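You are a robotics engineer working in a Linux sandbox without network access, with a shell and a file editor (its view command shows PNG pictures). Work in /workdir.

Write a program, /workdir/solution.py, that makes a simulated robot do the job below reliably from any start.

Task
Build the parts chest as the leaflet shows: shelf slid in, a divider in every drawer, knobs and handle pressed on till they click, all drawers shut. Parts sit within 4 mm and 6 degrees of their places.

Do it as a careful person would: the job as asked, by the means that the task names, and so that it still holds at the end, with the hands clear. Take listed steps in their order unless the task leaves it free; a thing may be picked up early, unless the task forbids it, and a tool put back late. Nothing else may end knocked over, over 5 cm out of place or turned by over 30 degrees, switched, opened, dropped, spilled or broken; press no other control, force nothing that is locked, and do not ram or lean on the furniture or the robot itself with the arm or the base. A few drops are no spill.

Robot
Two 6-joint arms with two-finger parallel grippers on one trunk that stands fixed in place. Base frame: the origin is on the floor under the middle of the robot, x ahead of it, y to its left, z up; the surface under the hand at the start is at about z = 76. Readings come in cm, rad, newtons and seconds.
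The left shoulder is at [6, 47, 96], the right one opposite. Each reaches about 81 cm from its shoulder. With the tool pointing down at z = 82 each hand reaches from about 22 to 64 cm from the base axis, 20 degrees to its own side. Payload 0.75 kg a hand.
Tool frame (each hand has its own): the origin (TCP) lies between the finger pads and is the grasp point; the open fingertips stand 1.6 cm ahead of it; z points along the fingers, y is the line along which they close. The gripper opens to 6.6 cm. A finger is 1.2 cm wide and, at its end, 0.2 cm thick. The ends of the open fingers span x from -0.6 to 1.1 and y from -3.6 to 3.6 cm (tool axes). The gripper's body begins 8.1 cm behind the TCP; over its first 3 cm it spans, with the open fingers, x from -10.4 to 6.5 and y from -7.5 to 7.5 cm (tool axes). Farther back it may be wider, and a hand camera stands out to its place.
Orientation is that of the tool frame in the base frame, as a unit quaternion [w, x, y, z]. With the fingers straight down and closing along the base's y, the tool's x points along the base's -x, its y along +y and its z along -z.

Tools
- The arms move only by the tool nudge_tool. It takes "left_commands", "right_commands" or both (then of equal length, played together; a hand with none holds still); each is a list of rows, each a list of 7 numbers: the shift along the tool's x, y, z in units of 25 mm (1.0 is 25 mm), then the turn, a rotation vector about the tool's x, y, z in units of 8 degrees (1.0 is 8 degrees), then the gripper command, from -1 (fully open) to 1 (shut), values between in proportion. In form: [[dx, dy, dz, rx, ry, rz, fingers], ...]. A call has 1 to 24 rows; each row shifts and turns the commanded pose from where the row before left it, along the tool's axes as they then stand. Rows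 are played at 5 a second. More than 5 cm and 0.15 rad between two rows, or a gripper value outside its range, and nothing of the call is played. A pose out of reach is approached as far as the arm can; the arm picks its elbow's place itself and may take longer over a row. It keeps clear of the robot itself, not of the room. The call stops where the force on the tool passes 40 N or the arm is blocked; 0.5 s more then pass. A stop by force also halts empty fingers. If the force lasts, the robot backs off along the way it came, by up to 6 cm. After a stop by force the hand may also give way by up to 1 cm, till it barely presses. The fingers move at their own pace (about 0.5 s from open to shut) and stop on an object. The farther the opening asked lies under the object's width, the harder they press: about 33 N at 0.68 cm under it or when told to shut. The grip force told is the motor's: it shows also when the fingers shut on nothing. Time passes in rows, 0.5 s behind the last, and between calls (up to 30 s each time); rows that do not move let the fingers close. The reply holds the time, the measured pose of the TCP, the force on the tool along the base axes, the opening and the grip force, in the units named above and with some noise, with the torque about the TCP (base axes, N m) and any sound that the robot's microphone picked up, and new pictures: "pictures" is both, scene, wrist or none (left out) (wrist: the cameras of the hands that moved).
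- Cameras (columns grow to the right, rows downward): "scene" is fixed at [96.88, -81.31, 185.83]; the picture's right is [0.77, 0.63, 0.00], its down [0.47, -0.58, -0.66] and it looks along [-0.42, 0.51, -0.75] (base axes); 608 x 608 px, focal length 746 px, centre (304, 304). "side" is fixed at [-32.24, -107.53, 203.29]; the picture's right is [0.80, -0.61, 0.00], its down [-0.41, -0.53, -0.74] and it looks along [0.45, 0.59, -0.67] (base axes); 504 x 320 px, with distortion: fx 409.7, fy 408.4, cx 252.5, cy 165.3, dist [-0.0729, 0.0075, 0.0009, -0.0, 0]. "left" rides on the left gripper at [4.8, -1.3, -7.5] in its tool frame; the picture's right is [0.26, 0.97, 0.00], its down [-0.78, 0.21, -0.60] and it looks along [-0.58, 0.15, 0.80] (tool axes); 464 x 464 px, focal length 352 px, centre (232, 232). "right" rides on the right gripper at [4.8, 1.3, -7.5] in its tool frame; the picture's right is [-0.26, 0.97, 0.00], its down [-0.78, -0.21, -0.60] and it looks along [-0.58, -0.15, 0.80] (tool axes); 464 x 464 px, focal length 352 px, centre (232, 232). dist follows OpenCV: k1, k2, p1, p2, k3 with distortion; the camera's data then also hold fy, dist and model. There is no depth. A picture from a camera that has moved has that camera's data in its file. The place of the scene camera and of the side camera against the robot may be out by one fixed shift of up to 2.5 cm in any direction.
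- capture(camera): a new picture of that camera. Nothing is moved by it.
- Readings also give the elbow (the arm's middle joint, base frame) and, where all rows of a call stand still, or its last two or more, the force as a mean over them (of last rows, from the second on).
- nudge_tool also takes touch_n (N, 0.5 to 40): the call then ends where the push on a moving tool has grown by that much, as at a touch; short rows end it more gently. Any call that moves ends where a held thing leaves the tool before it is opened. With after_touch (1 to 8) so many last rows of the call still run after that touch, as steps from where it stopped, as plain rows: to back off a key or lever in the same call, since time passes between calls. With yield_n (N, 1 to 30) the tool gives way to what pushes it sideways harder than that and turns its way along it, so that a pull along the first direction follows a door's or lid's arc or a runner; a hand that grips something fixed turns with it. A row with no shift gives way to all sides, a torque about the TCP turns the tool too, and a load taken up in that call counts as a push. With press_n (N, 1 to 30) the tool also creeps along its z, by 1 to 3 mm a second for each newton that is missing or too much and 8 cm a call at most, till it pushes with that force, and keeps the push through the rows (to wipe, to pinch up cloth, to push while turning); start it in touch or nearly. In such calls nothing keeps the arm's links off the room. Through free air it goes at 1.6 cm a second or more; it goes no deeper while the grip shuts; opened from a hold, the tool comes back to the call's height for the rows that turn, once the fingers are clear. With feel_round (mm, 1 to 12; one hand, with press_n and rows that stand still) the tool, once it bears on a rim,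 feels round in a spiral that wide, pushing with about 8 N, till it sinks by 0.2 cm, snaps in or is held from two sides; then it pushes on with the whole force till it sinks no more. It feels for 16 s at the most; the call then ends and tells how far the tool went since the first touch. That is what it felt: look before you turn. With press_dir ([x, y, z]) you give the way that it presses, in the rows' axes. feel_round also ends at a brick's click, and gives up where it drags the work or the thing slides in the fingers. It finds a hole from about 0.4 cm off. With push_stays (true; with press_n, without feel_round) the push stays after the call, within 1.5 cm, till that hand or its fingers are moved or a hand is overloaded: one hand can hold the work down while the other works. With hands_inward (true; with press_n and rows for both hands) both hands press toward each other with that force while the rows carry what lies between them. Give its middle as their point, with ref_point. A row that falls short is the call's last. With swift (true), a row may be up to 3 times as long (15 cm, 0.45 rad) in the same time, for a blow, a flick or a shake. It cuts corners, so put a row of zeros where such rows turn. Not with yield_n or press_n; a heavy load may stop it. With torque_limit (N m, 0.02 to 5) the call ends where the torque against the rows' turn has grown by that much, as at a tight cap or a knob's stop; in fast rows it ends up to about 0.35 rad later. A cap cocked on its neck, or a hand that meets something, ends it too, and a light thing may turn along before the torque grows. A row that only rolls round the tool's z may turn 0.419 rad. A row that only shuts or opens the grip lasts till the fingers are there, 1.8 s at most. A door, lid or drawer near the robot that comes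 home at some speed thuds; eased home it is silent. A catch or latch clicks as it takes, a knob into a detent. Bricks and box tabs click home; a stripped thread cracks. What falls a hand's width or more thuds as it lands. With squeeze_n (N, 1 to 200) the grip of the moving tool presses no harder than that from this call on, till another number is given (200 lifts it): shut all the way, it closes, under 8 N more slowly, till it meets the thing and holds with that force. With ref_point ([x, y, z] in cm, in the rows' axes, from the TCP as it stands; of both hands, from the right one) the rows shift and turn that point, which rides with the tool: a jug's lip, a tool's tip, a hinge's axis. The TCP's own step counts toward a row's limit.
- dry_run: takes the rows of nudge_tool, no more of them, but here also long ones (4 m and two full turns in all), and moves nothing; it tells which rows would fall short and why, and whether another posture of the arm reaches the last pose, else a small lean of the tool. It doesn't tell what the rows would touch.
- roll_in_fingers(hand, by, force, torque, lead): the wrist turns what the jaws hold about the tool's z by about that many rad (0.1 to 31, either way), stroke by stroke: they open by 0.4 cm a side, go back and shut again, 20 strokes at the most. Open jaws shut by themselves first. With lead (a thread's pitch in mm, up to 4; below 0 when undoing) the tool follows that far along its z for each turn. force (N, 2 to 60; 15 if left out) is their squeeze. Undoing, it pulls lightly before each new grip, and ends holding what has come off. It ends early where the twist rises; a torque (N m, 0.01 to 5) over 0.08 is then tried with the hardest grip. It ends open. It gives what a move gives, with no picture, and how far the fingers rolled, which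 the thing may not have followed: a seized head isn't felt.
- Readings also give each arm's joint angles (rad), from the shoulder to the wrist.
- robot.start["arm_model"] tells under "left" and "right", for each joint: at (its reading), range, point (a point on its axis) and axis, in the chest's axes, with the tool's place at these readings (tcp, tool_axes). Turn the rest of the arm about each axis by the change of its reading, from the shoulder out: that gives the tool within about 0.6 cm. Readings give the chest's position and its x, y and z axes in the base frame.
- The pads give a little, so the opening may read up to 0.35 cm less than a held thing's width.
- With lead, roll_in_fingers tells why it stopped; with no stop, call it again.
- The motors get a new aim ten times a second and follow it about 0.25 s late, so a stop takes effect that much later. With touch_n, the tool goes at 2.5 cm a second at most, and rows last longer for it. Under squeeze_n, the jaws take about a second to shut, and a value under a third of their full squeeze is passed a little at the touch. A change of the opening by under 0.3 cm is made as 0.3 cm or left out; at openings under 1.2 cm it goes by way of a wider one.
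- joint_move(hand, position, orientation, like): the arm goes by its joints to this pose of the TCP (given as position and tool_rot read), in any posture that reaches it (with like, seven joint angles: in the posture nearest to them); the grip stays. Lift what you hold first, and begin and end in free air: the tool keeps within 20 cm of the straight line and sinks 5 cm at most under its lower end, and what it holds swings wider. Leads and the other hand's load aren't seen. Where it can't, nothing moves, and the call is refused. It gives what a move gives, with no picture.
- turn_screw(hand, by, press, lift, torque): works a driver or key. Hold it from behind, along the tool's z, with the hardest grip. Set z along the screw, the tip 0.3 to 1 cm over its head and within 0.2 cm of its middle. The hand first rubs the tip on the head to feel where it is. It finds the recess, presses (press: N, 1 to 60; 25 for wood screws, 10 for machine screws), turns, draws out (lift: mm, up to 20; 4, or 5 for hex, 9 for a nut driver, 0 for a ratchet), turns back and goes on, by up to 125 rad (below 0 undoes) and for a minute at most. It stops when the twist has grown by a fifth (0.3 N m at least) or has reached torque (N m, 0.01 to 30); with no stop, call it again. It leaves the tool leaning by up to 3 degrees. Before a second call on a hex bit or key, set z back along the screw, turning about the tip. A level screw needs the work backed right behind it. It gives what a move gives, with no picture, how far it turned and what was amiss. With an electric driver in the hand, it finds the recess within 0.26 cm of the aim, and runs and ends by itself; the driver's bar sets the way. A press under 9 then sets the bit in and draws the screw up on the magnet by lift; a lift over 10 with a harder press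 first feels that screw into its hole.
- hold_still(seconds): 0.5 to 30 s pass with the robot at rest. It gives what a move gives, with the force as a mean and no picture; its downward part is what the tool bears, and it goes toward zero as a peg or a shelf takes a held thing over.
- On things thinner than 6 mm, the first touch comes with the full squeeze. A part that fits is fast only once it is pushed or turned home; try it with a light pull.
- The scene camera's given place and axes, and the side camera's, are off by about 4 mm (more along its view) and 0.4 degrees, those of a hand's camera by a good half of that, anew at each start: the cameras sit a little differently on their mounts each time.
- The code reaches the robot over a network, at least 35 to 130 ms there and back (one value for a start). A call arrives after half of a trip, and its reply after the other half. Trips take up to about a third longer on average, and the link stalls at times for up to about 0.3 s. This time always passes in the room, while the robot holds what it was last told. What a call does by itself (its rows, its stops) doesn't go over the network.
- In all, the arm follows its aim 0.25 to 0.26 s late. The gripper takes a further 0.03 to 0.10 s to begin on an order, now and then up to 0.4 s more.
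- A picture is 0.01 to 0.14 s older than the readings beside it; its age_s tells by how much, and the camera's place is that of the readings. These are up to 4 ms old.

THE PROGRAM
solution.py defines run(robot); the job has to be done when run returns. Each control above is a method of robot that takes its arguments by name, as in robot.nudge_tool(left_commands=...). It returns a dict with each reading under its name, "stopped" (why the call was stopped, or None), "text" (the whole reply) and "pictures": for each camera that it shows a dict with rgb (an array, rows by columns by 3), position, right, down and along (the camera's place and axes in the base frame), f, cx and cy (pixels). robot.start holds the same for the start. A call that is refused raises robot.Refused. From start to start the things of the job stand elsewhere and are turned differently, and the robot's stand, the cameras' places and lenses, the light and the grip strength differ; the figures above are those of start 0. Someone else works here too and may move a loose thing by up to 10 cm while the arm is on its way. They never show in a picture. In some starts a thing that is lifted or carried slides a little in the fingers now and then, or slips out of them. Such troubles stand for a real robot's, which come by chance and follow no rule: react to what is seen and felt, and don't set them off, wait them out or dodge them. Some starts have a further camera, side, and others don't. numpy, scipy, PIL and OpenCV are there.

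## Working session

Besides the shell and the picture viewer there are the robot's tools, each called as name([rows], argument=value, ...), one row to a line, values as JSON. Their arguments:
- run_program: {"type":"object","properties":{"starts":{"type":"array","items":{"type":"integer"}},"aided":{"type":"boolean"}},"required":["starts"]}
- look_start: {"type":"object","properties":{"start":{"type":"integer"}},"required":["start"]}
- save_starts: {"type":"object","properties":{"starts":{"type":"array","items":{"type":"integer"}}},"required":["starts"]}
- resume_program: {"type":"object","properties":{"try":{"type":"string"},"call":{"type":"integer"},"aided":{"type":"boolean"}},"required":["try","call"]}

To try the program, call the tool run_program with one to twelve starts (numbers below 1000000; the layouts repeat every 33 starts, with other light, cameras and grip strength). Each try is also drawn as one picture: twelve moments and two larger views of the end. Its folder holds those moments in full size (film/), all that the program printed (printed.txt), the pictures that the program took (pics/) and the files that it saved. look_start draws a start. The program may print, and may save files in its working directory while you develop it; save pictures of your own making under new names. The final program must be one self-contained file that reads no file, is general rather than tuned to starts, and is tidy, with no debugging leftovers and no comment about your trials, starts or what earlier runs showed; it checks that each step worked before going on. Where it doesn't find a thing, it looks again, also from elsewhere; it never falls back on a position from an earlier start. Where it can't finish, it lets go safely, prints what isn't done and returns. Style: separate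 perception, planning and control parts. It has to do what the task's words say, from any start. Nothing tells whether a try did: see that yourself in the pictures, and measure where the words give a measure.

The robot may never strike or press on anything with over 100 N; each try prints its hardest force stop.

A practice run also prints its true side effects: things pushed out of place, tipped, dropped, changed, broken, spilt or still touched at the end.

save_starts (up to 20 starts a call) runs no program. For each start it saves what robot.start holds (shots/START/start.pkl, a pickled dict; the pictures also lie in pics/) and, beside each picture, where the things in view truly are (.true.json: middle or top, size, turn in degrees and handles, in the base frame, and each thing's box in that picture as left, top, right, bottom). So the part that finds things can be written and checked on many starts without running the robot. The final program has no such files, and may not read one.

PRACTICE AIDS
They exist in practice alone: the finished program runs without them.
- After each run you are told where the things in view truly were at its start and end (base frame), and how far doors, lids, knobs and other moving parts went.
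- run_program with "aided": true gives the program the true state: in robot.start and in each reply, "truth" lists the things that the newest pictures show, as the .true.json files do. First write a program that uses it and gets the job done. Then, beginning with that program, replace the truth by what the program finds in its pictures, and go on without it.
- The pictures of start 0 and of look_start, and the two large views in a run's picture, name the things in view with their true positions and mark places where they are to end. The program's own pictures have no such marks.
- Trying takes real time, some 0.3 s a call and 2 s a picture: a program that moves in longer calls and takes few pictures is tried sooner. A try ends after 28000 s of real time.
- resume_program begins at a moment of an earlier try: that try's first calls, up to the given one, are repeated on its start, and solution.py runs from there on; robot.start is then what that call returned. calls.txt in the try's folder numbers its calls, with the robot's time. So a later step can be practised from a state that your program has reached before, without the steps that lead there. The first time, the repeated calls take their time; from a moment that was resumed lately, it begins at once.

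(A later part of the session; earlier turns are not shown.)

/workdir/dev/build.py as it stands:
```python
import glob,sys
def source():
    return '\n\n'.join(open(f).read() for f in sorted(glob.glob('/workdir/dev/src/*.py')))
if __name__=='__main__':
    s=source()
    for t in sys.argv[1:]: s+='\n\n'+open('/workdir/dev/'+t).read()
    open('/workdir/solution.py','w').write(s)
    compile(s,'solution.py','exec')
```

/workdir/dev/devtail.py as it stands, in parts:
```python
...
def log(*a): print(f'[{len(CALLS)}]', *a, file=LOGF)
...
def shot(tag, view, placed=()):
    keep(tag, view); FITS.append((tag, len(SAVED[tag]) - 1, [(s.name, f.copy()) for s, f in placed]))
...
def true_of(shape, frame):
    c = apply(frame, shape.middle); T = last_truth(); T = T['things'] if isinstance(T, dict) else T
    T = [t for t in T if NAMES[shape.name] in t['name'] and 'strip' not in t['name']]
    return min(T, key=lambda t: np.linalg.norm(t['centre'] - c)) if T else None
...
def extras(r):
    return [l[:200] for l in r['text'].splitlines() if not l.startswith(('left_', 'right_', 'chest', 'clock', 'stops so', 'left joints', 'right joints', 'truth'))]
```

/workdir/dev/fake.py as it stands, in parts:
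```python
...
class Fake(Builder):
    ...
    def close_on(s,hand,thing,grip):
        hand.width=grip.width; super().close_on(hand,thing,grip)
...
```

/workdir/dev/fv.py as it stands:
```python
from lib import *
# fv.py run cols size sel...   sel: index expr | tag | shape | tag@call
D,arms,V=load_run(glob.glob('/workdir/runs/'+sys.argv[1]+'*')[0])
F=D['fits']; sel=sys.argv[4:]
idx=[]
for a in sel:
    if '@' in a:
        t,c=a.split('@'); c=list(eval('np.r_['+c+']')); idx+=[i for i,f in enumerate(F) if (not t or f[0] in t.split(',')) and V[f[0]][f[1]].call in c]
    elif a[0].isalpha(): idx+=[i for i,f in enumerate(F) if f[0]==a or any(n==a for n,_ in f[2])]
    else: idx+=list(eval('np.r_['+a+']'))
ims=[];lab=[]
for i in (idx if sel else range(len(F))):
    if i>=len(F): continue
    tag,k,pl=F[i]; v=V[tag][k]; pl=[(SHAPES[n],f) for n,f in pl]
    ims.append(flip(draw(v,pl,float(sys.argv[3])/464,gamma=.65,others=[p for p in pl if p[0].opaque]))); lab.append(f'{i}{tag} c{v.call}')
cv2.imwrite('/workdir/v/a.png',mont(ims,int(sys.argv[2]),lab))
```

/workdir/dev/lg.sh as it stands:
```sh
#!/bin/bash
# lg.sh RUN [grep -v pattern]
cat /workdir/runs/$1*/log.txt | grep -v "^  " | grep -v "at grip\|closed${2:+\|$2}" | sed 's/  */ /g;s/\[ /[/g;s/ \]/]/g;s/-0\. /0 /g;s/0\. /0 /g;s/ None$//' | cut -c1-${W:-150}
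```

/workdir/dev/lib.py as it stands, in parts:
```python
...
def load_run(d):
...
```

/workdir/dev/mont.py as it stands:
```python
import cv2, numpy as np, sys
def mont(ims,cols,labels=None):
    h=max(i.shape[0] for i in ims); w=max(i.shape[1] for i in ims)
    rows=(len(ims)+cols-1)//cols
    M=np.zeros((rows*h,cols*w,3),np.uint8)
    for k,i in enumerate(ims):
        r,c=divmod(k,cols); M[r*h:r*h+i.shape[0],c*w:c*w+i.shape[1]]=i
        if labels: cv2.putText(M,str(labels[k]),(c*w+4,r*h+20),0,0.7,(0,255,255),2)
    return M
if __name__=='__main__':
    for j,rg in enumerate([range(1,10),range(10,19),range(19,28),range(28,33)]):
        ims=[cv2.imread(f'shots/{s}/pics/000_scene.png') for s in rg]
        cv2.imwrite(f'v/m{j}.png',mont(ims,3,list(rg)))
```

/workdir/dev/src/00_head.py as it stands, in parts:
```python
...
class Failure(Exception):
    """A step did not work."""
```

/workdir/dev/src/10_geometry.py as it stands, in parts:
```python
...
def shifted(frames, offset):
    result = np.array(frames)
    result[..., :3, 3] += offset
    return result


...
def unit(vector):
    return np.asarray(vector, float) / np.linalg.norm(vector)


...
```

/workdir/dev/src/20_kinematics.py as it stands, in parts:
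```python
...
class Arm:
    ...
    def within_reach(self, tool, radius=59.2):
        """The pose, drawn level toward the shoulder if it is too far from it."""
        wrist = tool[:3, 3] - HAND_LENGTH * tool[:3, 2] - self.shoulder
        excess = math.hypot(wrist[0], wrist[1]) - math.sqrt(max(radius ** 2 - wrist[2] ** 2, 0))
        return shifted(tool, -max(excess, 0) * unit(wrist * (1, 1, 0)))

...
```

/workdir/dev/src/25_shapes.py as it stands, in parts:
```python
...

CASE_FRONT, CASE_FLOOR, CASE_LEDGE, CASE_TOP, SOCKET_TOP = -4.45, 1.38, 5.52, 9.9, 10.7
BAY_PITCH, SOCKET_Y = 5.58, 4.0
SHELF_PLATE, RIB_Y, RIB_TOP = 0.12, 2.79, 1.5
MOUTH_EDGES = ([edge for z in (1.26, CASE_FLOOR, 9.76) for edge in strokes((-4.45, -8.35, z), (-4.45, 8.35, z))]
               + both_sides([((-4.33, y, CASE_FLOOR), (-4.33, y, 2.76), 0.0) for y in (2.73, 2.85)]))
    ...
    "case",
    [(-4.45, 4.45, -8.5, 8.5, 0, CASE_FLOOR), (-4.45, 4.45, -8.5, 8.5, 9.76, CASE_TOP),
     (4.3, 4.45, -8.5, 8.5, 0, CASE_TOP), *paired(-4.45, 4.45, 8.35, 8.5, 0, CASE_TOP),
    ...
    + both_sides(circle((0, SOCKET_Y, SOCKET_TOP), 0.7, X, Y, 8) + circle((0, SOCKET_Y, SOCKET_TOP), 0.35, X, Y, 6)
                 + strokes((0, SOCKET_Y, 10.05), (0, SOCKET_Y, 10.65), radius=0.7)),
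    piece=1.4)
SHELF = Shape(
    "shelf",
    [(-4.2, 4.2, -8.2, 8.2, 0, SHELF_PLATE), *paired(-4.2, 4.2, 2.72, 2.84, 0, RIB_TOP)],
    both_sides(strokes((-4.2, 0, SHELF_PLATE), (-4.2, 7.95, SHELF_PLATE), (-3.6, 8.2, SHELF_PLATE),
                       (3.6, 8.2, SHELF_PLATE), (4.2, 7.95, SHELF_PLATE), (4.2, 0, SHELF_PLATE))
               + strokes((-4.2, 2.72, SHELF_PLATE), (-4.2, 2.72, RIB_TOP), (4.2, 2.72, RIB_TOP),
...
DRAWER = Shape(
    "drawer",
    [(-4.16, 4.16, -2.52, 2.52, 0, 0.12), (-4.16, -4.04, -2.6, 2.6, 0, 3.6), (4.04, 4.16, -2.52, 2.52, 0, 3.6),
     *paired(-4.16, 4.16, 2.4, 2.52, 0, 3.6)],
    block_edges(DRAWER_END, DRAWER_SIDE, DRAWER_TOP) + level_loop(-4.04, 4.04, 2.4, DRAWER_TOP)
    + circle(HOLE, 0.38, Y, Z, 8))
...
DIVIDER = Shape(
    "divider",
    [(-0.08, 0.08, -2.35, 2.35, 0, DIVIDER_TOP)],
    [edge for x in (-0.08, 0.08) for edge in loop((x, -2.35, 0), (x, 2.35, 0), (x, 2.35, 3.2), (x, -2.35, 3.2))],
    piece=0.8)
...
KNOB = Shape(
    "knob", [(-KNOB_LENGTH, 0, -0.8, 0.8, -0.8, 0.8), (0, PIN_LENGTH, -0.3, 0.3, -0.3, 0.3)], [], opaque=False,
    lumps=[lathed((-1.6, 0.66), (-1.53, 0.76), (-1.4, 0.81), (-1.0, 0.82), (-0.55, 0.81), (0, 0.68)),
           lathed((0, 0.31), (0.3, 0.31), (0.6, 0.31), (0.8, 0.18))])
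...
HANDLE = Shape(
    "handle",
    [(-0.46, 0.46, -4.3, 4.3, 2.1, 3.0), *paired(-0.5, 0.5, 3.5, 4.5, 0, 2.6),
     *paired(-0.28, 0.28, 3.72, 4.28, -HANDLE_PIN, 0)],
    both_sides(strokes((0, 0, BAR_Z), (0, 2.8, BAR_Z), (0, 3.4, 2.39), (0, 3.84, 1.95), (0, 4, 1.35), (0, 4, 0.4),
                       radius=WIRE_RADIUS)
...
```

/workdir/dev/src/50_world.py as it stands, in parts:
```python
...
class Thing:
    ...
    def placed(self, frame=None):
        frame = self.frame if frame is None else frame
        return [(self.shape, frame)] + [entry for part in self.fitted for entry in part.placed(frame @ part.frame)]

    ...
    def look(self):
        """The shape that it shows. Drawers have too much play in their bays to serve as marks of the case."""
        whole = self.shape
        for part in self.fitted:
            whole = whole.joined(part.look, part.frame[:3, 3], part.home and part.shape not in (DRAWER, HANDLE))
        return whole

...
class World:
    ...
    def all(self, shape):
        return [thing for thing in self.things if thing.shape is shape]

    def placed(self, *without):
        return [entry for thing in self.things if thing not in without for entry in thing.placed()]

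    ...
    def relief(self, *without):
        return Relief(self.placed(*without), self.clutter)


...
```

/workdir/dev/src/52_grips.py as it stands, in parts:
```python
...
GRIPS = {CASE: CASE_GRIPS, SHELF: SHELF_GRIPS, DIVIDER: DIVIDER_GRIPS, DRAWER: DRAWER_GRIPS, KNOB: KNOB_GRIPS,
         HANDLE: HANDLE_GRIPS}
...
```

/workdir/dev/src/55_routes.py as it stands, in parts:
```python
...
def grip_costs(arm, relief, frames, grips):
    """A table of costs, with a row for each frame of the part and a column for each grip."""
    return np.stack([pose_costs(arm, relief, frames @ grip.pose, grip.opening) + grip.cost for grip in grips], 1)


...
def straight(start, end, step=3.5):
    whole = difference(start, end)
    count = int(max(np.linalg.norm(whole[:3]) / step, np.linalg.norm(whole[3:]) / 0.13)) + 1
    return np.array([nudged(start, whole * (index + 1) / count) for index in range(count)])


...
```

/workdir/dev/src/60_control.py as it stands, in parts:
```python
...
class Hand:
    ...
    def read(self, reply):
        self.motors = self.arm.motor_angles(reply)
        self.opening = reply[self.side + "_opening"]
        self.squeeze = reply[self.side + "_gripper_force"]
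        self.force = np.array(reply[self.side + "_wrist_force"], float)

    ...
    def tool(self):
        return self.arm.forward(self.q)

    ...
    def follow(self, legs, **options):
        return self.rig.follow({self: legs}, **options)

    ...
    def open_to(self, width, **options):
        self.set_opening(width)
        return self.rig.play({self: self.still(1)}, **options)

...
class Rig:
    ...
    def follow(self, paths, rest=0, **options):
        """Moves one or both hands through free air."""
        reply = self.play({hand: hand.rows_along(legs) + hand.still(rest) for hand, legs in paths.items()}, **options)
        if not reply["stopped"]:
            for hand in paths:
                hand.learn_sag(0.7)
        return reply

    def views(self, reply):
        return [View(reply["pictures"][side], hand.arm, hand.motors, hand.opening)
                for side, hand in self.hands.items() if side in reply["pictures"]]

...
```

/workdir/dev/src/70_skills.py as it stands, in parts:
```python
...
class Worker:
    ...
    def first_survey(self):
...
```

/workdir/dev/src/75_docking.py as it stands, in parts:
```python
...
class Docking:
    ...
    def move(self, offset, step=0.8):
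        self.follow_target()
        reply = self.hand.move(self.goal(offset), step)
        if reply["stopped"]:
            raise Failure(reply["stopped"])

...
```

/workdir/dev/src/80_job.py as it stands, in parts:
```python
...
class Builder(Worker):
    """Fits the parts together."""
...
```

```bash
cd /workdir/dev; sed -i 's/grep -v "^  " | //' lg.sh; ./lg.sh 016 '^  ' | head -70; tail -4 ../runs/016_start11/calls.txt | cut -c1-200
```

```text
[20] calibration (0.06090182381253606, 3501)
[22] ===== fit_shelf
[22] TAKE shelf right [-2.7 -2.79 0.48] 0 25 0
[23] measure shelf [67.11 -37.57 77.73 19.16 0.38] [-0.09 -0.01 0.1 0.26 1.37 -0.01] 0.91 47
[32] hold shelf [0 0 -0.01 0.06 0.04 0.12] 0.91 23 0.09
[33] WATCH [-14.55 20.21 15.23]
[35] sighting shelf left [0.14 -0.08 0.08 -0.44 0.01 0.05] 0.97 51
[35] sighting case left [0.17 -0.38 -0.03 -0.09 0.04 -0.05] 0.94 108
[35] sighting shelf right [-0.01 0 -0.01 0.03 -0.01 0.03] 0.91 23
[35] sighting case right [0 0 0 0 0 0.] 0.0 0
[35] trust [0.97 0.97 0.99] 4.1
[35] SIGHT shelf lead [-9.54 0.63 1.47] rot [0.03 -1.47 -0.07] ERR [0 0.33 0.18]
[38] steer [-0.02 0.01 -0.04]
[39] sighting shelf left [-0.02 -0.01 0.01 -0.26 -0.04 0.12] 0.96 53
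[39] sighting case left [0.03 -0.04 -0.02 -0.01 0.03 0.79] 0.93 104
[39] sighting shelf right [0 0 0 0.04 0.06 0.03] 0.88 24
[39] sighting case right [0 0 0 0 0 0.] 0.0 0
[39] trust [0.98 0.99 0.99] 1.2
[39] SIGHT shelf lead [-9.55 0.11 0.35] rot [-0.22 -0.18 -0.46] ERR [-0.07 0.45 0.16]
[46] steer [0.1 0.09 0.13]
[48] sighting shelf left [-0.05 0.03 0.04 -0.27 0.65 -0.25] 0.96 59
[48] sighting case left [0.16 0.03 0.01 -0.09 0.08 0.6] 0.94 103
[48] sighting shelf right [-0.01 0 0 0.06 0.07 0.03] 0.91 23
[48] sighting case right [0 0 0 0 0 0.] 0.0 0
[48] trust [0.95 0.99 0.98] 1.0
[48] SIGHT shelf lead [-8.2 0.12 0.2] rot [0 0.56 -0.37] ERR [-0.01 0.27 0.16]
[48] ENTERED 0.5 of 0.9 [0 0.12 -0.2]
[51] sighting shelf left [-0.02 -0.01 -0.09 -0.3 -0.86 -0.17] 0.87 52
[51] sighting case left [0.12 -0.14 -0.05 -0.02 0.01 0.09] 0.99 120
[51] sighting shelf right [-0.01 0 0.02 -0.27 -0.13 0.04] 0.91 23
[51] sighting case right [0.03 0.24 0.07 -0.06 -0.18 0.24] 0.92 36
[51] trust [0.8 0.26 0.95 0.92] 6.0
[51] SIGHT shelf lead [-2.52 -0.1 0.14] rot [-0.56 -0.76 -0.31] ERR [-0.06 0.06 0.01]
[51] SLID [-2.52 -0.1 0.14] -2.633575887836605
[57] push [1. 0.07 -0.57 -0.07 0 -0.03] []
[58] push [0.27 0.01 -0.09 -0.1 0.01 -0.01] []
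[59] push [0.04 0.12 0.1 -0.15 0.1 -0.02] []
[61] measure case [60.51 -8.83 75.84 4.52 0.14] [0.05 0.02 0.02 -0.4 -0.22 -0.09] 0.98 107
[61] HOME [-0.06 -0.06 0.09 0 0 0.] 0.9231491088867188 58 [-0.06 -0.1 -0.02]
[61] ===== fit_divider
[61] TAKE drawer left [-2.6 0 1.4] 0 42 0.0
[63] measure drawer [46.19 11.47 75.96 28.03 0.32] [0.06 -0.06 -0.04 -0.12 0.3 -0.49] 0.98 73
[71] hold drawer [-0.59 -0.13 0.7 -0.57 2.65 -1.76] 0.68 73 5.1
[71] PUT drawer [50.25 -10 76. -60 0.]
[72] Traceback (most recent call last):
<run_path>.Failure: stopped in row 8 (left hand): the held thing left the tool; the commanded pose is now the measured one

69 154.0 s nudge_tool
70 155.7 s nudge_tool
71 157.7 s nudge_tool
72 160.0 s nudge_tool
```

View /workdir/runs/016_start11/film.png

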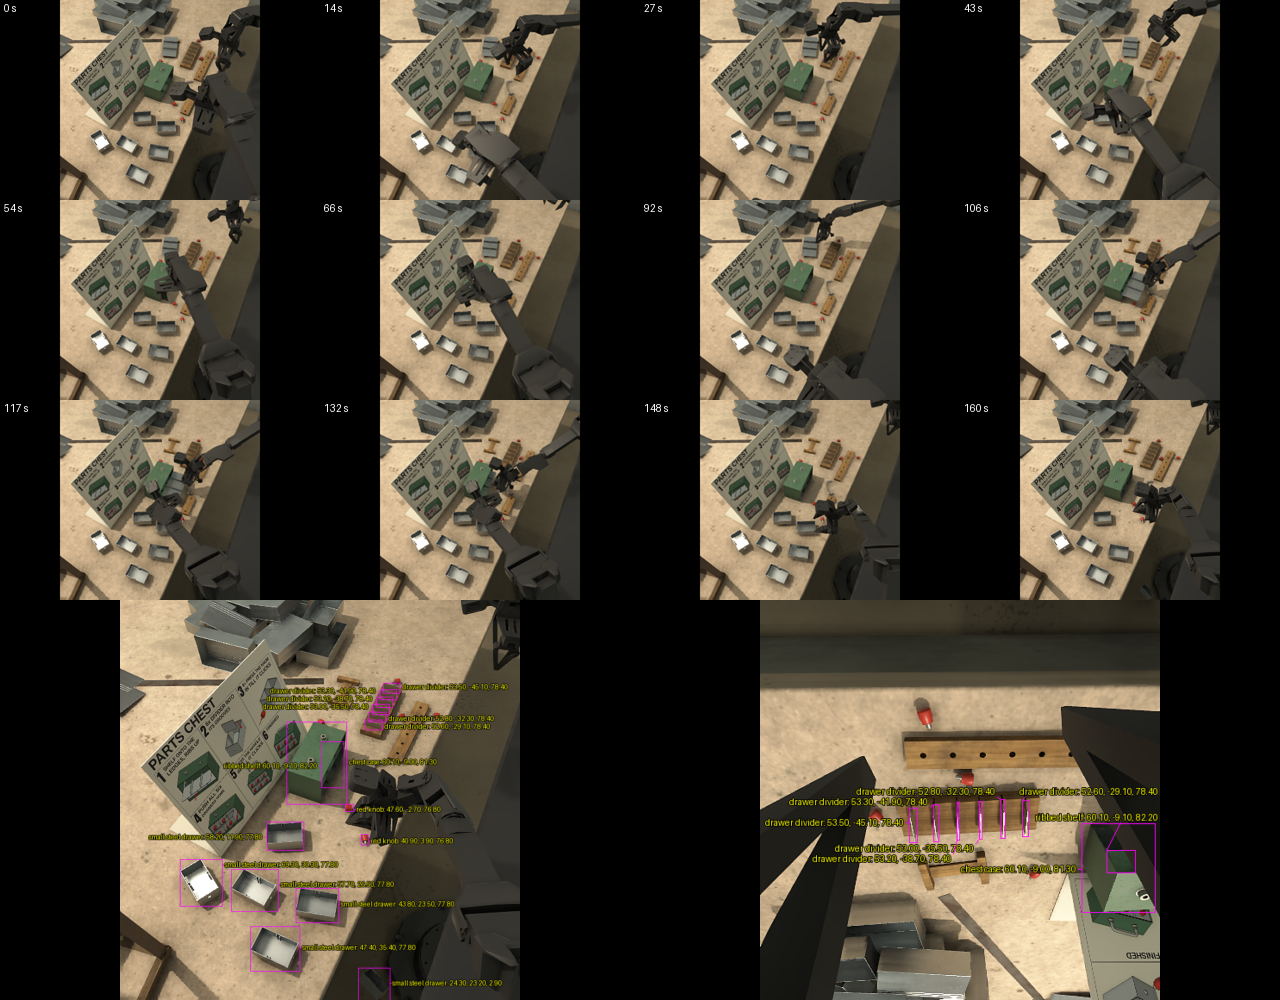

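```bash
cd /workdir/dev; python3 fv.py 016 3 460 m,h@63,71 ; python3 - <<'E'
import sys; sys.path.insert(0,'/workdir/dev')
from lib import *
D,arms,V=load_run('/workdir/runs/016_start11')
for n,kw,r in D['calls'][66:]:
    print(len(kw.get('left_commands',[])),r['clock'],r['left_position'],r['left_opening'],r['left_gripper_force'],r['left_wrist_force'],[l for l in r['text'].splitlines() if 'sound' in l or 'hear' in l])
print(np.array(kw['left_commands']).round(2))
print([t for t in D['calls'][70][2].get('truth',[]) if 'steel dr' in t['name']][:3])
E
```

```text
1 151.7 [42.38, 8.38, 81.65] 6.21 0.1 [2.3, -2.7, 1.8] []
4 153.1 [42.85, 8.81, 79.27] 6.21 0.1 [-1.1, 1.8, 2.5] []
1 154.0 [42.98, 8.78, 79.29] 6.21 0.2 [1.6, -4.0, -0.1] []
1 155.7 [43.01, 8.9, 79.32] 5.1 32.6 [-1.1, 1.1, 1.6] []
4 157.7 [42.96, 9.07, 80.89] 5.1 32.6 [2.7, -4.1, -3.5] []
24 160.0 [43.45, 7.54, 92.02] 0.0 22.5 [-4.3, 6.6, -0.2] []
[[-0.83 -0.03 -0.83  0.01 -0.02 -0.03  1.  ]
 [-0.8   0.04 -0.8  -0.01 -0.02 -0.02  1.  ]
 [-0.81  0.04 -0.8  -0.02 -0.02 -0.02  1.  ]
 [-0.81  0.04 -0.79 -0.02 -0.02 -0.02  1.  ]
 [ 0.    0.    0.    0.    0.    0.    1.  ]
 [ 0.15 -0.62 -0.1   0.63 -0.08  0.75  1.  ]
 [-0.01 -0.6  -0.    0.59 -0.04  0.66  1.  ]
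 [-0.13 -0.53  0.13  0.57 -0.04  0.63  1.  ]
 [ 0.04 -0.6   0.15  0.59  0.02  0.65  1.  ]
 [ 0.06 -0.63  0.37  0.57  0.    0.7   1.  ]
 [-0.19 -0.54  0.19  0.61 -0.05  0.66  1.  ]
 [-0.24 -0.5   0.24  0.61 -0.05  0.65  1.  ]
 [-0.28 -0.45  0.29  0.6  -0.05  0.64  1.  ]
 [-0.32 -0.38  0.33  0.6  -0.05  0.64  1.  ]
 [-0.35 -0.31  0.37  0.59 -0.05  0.63  1.  ]
 [-0.33 -0.23  0.4   0.59 -0.01  0.62  1.  ]
 [-0.38 -0.17  0.43  0.6  -0.03  0.62  1.  ]
 [ 0.    0.    0.    0.    0.    0.    1.  ]
 [ 0.93 -0.19  0.89  0.04  0.02  0.02  1.  ]
 [ 0.83 -0.15  0.85  0.03 -0.    0.02  1.  ]
 [ 0.83 -0.14  0.85  0.02 -0.    0.01  1.  ]
 [ 0.7  -0.1   0.82  0.01 -0.05  0.01  1.  ]
 [ 0.    0.    0.    0.    0.    0.    1.  ]
 [ 0.    0.    0.    0.    0.    0.    1.  ]]
[{'name': 'small steel drawer', 'centre': [47.4, 35.4, 77.8], 'size': [5.2, 3.6, 8.4], 'yaw': -87.0, 'tilt': 90, 'foot_top_z': [76.0, 79.6]}, {'name': 'small steel drawer', 'centre': [43.8, 23.4, 77.8], 'size': [5.2, 3.6, 8.4], 'yaw': -73.0, 'tilt': 90, 'foot_top_z': [76.0, 79.6]}, {'name': 'small steel drawer', 'centre': [45.6, 11.6, 77.9], 'size': [5.2, 3.6, 8.4], 'yaw': -63.0, 'tilt': 90, 'foot_top_z': [76.0, 79.7]}]
```

View /workdir/v/a.png

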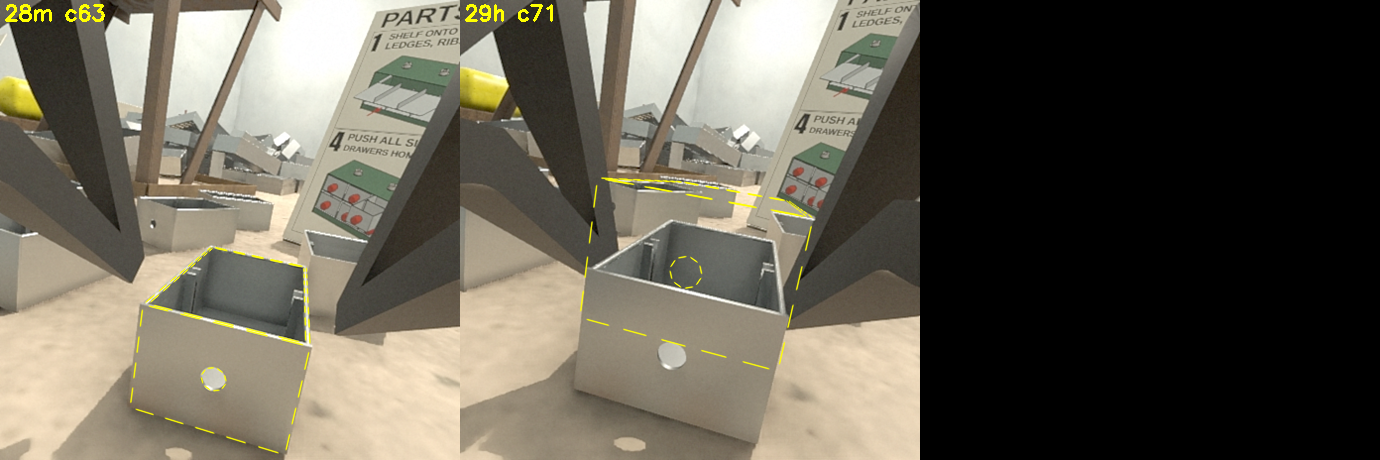

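```bash
cd /workdir/dev; for r in 014_start11 009_start0 009_start12 009_start14; do echo $r; grep -h "TAKE\|hold" ../runs/$r/log.txt | sed 's/  */ /g;s/\[ /[/g' | awk '/TAKE/{printf "\n%s",$0} /hold/{printf " | %s %s %s %s",$4,$5,$6,$(NF-2)}' | cut -c1-190 | grep -v "divider\|knob"; done; python3 - <<'E'
import sys; sys.path.insert(0,'/workdir/dev')
from lib import *
D,arms,V=load_run('/workdir/runs/016_start11')
print(D['calls'][-1][2]['text'][-600:] if 0 else [l[:150] for l in D['calls'][-1][2]['text'].splitlines() if not l.startswith(('left_','right_','chest','truth'))])
E
```

```text
014_start11

[22] TAKE shelf right [-2.7 -2.78 0.48] 0 25 0 | [-0.07 -0.01 -0.05 0.81 | [0.03 0.02 0.01 0.87 | [-0.01 0. -0.01 0.87 | [-0.01 0. -0.02 0.87 | [-0.05 -0.02 0.04 0.88
[59] TAKE drawer left [2.6 0. 1.4] 180 42 0.0 | [-0.11 0.04 -0.06 0.84 | [0.19 -0.11 0.07 0.86
[105] TAKE drawer left [2.6 0. 1.4] 180 42 0.0 | [-0.04 -0.09 0.05 0.84 | [0.27 0.04 -0.24 0.66
[127] TAKE drawer left [2.3 0. 1.4] 0 0 0.0 | [-0.08 0.01 -0.04 0.59 | [-0.04 0.03 -0.02 0.61 | [-0.04 0. 0.02 0.95 | [0. 0. -0. 0.94 | [0. -0. 0. 0.93 | [-0.01 -0. 0.01 0.93 | [0.01 -0. -0.
[174] TAKE case right [0. -4. 10.19] 60 35 0.0 | [0.41 0.26 0.05 0.78 | [-0.12 -0.4 -0.27 0.66
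[189] TAKE drawer left [-2.6 0. 1.4] 0 25 0.0 | [0.02 0.06 -0.06 0.91 | [-0.01 -0.02 0.2 0.95 | [-0.02 -0.01 0. 0.94 | [0.02 -0. -0.01 0.93 | [0.01 0. 0.01 0.94
009_start0
 | [-0. 0.02 0.07 0.88 | [0.01 -0. 0.02 0.82 | [-0.05 0.01 -0.01 0.84 | [-0. -0. 0. 0.85 | [-0.04 -0.01 -0.05 0.79 | [-0. 0.02 -0. 0.82 | [-0.04 0. -0.01 0.83 | [0.01 -0.02 -0.57 0.83 | [0. 
009_start12
 | [0.08 -0.03 0.09 0.89 | [0.01 -0. -0.13 0.86 | [0.12 -0.03 0.01 0.89 | [0.08 0. 0.02 0.83 | [-0.05 -0.02 0.12 0.87 | [-0.02 -0.01 0.01 0.88 | [0.05 -0.03 0.02 0.9 | [0.01 -0.01 -0.05 0.87
009_start14
 | [0.51 -0.04 0.12 0.9 | [-0.01 -0.01 0.07 0.93 | [0. -0.05 0.12 0.87 | [0.07 -0.01 0.02 0.82 | [-0.03 -0.04 0.06 0.82 | [0. -0.01 -0.01 0.8 | [-0.01 -0.05 0.01 0.85 | [0.01 0.01 -0.01 0.83
['clock: 160.0', "left joints allow a turn about the tool's z of: [4.712, -1.396]", 'stopped in row 8 (left hand): the held thing left the tool; the commanded pose is now the measured one']
```

```bash
cd /workdir/dev
python3 - <<'E'
p='src/25_shapes.py'; s=open(p).read()
s=s.replace("-4.45, 1.38, 5.52, 9.9, 10.7","-4.45, 1.35, 5.48, 9.85, 10.7").replace("(1.26, CASE_FLOOR, 9.76)","(1.23, CASE_FLOOR, 9.72)").replace("9.76, CASE_TOP","9.72, CASE_TOP").replace("2.76","2.73").replace("10.05), (0","10.0), (0")
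open(p,'w').write(s)
E
cat > e9.py <<'E'
def experiment(rig):
    b = Builder(rig); b.first_survey(); w = b.world
    todo = []
    D, K, V = w.all(DRAWER), w.all(KNOB), w.all(DIVIDER)
    todo = [t for trio in itertools.zip_longest(D, K, V[:4], w.all(HANDLE) + w.all(SHELF)) for t in trio if t is not None]
    rng = np.random.default_rng(int(rig.robot.start['left_position'][0] * 100)); out = []
    for n, t in enumerate(todo):
        R = w.relief(t); G = GRIPS[t.shape]
        if t.shape is DRAWER: G = [g for g in G if g.tips[2] < 2]
        C = np.array([grip_costs(a, R, t.frame[None], G)[0] for a in b.arms]); C = C + 3 * rng.random(C.shape)
        if C.min() > 12: continue
        k, j = np.unravel_index(C.argmin(), C.shape); hand, g = (b.left, b.right)[k], G[j]
        def rel(tag, rep):
            v = rig.views(rep)[0]; a = true_of(t.shape, hand.tool @ hold); p = np.array(a['centre']) - hand.tool[:3, 3]
            shot('h', v, t.placed(hand.tool @ hold))
            log(tag, t.shape.name, (p - p0).round(1), a['tilt'], a['yaw'], hand.opening, hand.squeeze, rep['stopped'], extras(rep)[:1])
            if np.linalg.norm(p - p0) > 0.33 or rep['stopped']: out.append(f"{n}{t.shape.name[:2]}{tag}{np.linalg.norm(p - p0):.1f}{'!' * bool(rep['stopped'])}")
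            if rep['stopped']: raise Failure('slip')
            return p - p0
        try:
            log('TAKE', n, t.shape.name, hand.side, g.tips, g.yaw, g.pitch)
            b.close_on(hand, t, g); hold = hand.hold; start = hand.tool
            hand.look(); p0 = np.array(true_of(t.shape, t.frame)['centre']) - hand.tool[:3, 3]
            d = rel('L', hand.move(shifted(start, Z * 1.8), 1.0, rest=1, pictures='wrist'))
            if np.linalg.norm(d) < 1.0:
                back = -unit((start[:3, 3] - hand.arm.shoulder) * (1, 1, 0))
                up = shifted(start, Z * 2.5 + back * 0.3)
                for rep in range(2):
                    d = rel('C', hand.follow([straight(hand.tool, shifted(up, Z * 2)), straight(shifted(up, Z * 2), up)], rest=4, pictures='wrist'))
            hand.move(shifted(start, -d * (1, 1, 0) + Z * (0.5 - d[2])), 1.0); hand.move(shifted(start, -d), .5)
        except Failure as e:
            log('FAIL', e); out.append(f'{n}F')
            if isinstance(e, Lost): w.things.remove(t)
        hand.held = hand.hold = None
        hand.open_to(g.opening); hand.move(hand.arm.within_reach(shifted(hand.tool, Z * 8)))
        if out and out[-1] == f'{n}F':
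            hand.open_to(6.6, pictures='wrist'); log('AFTER', t.frame[:3, 3], true_of(t.shape, t.frame))
    print(len(todo), *out)
E
python3 build.py devtail.py e9.py
```

```text
(no output)
```

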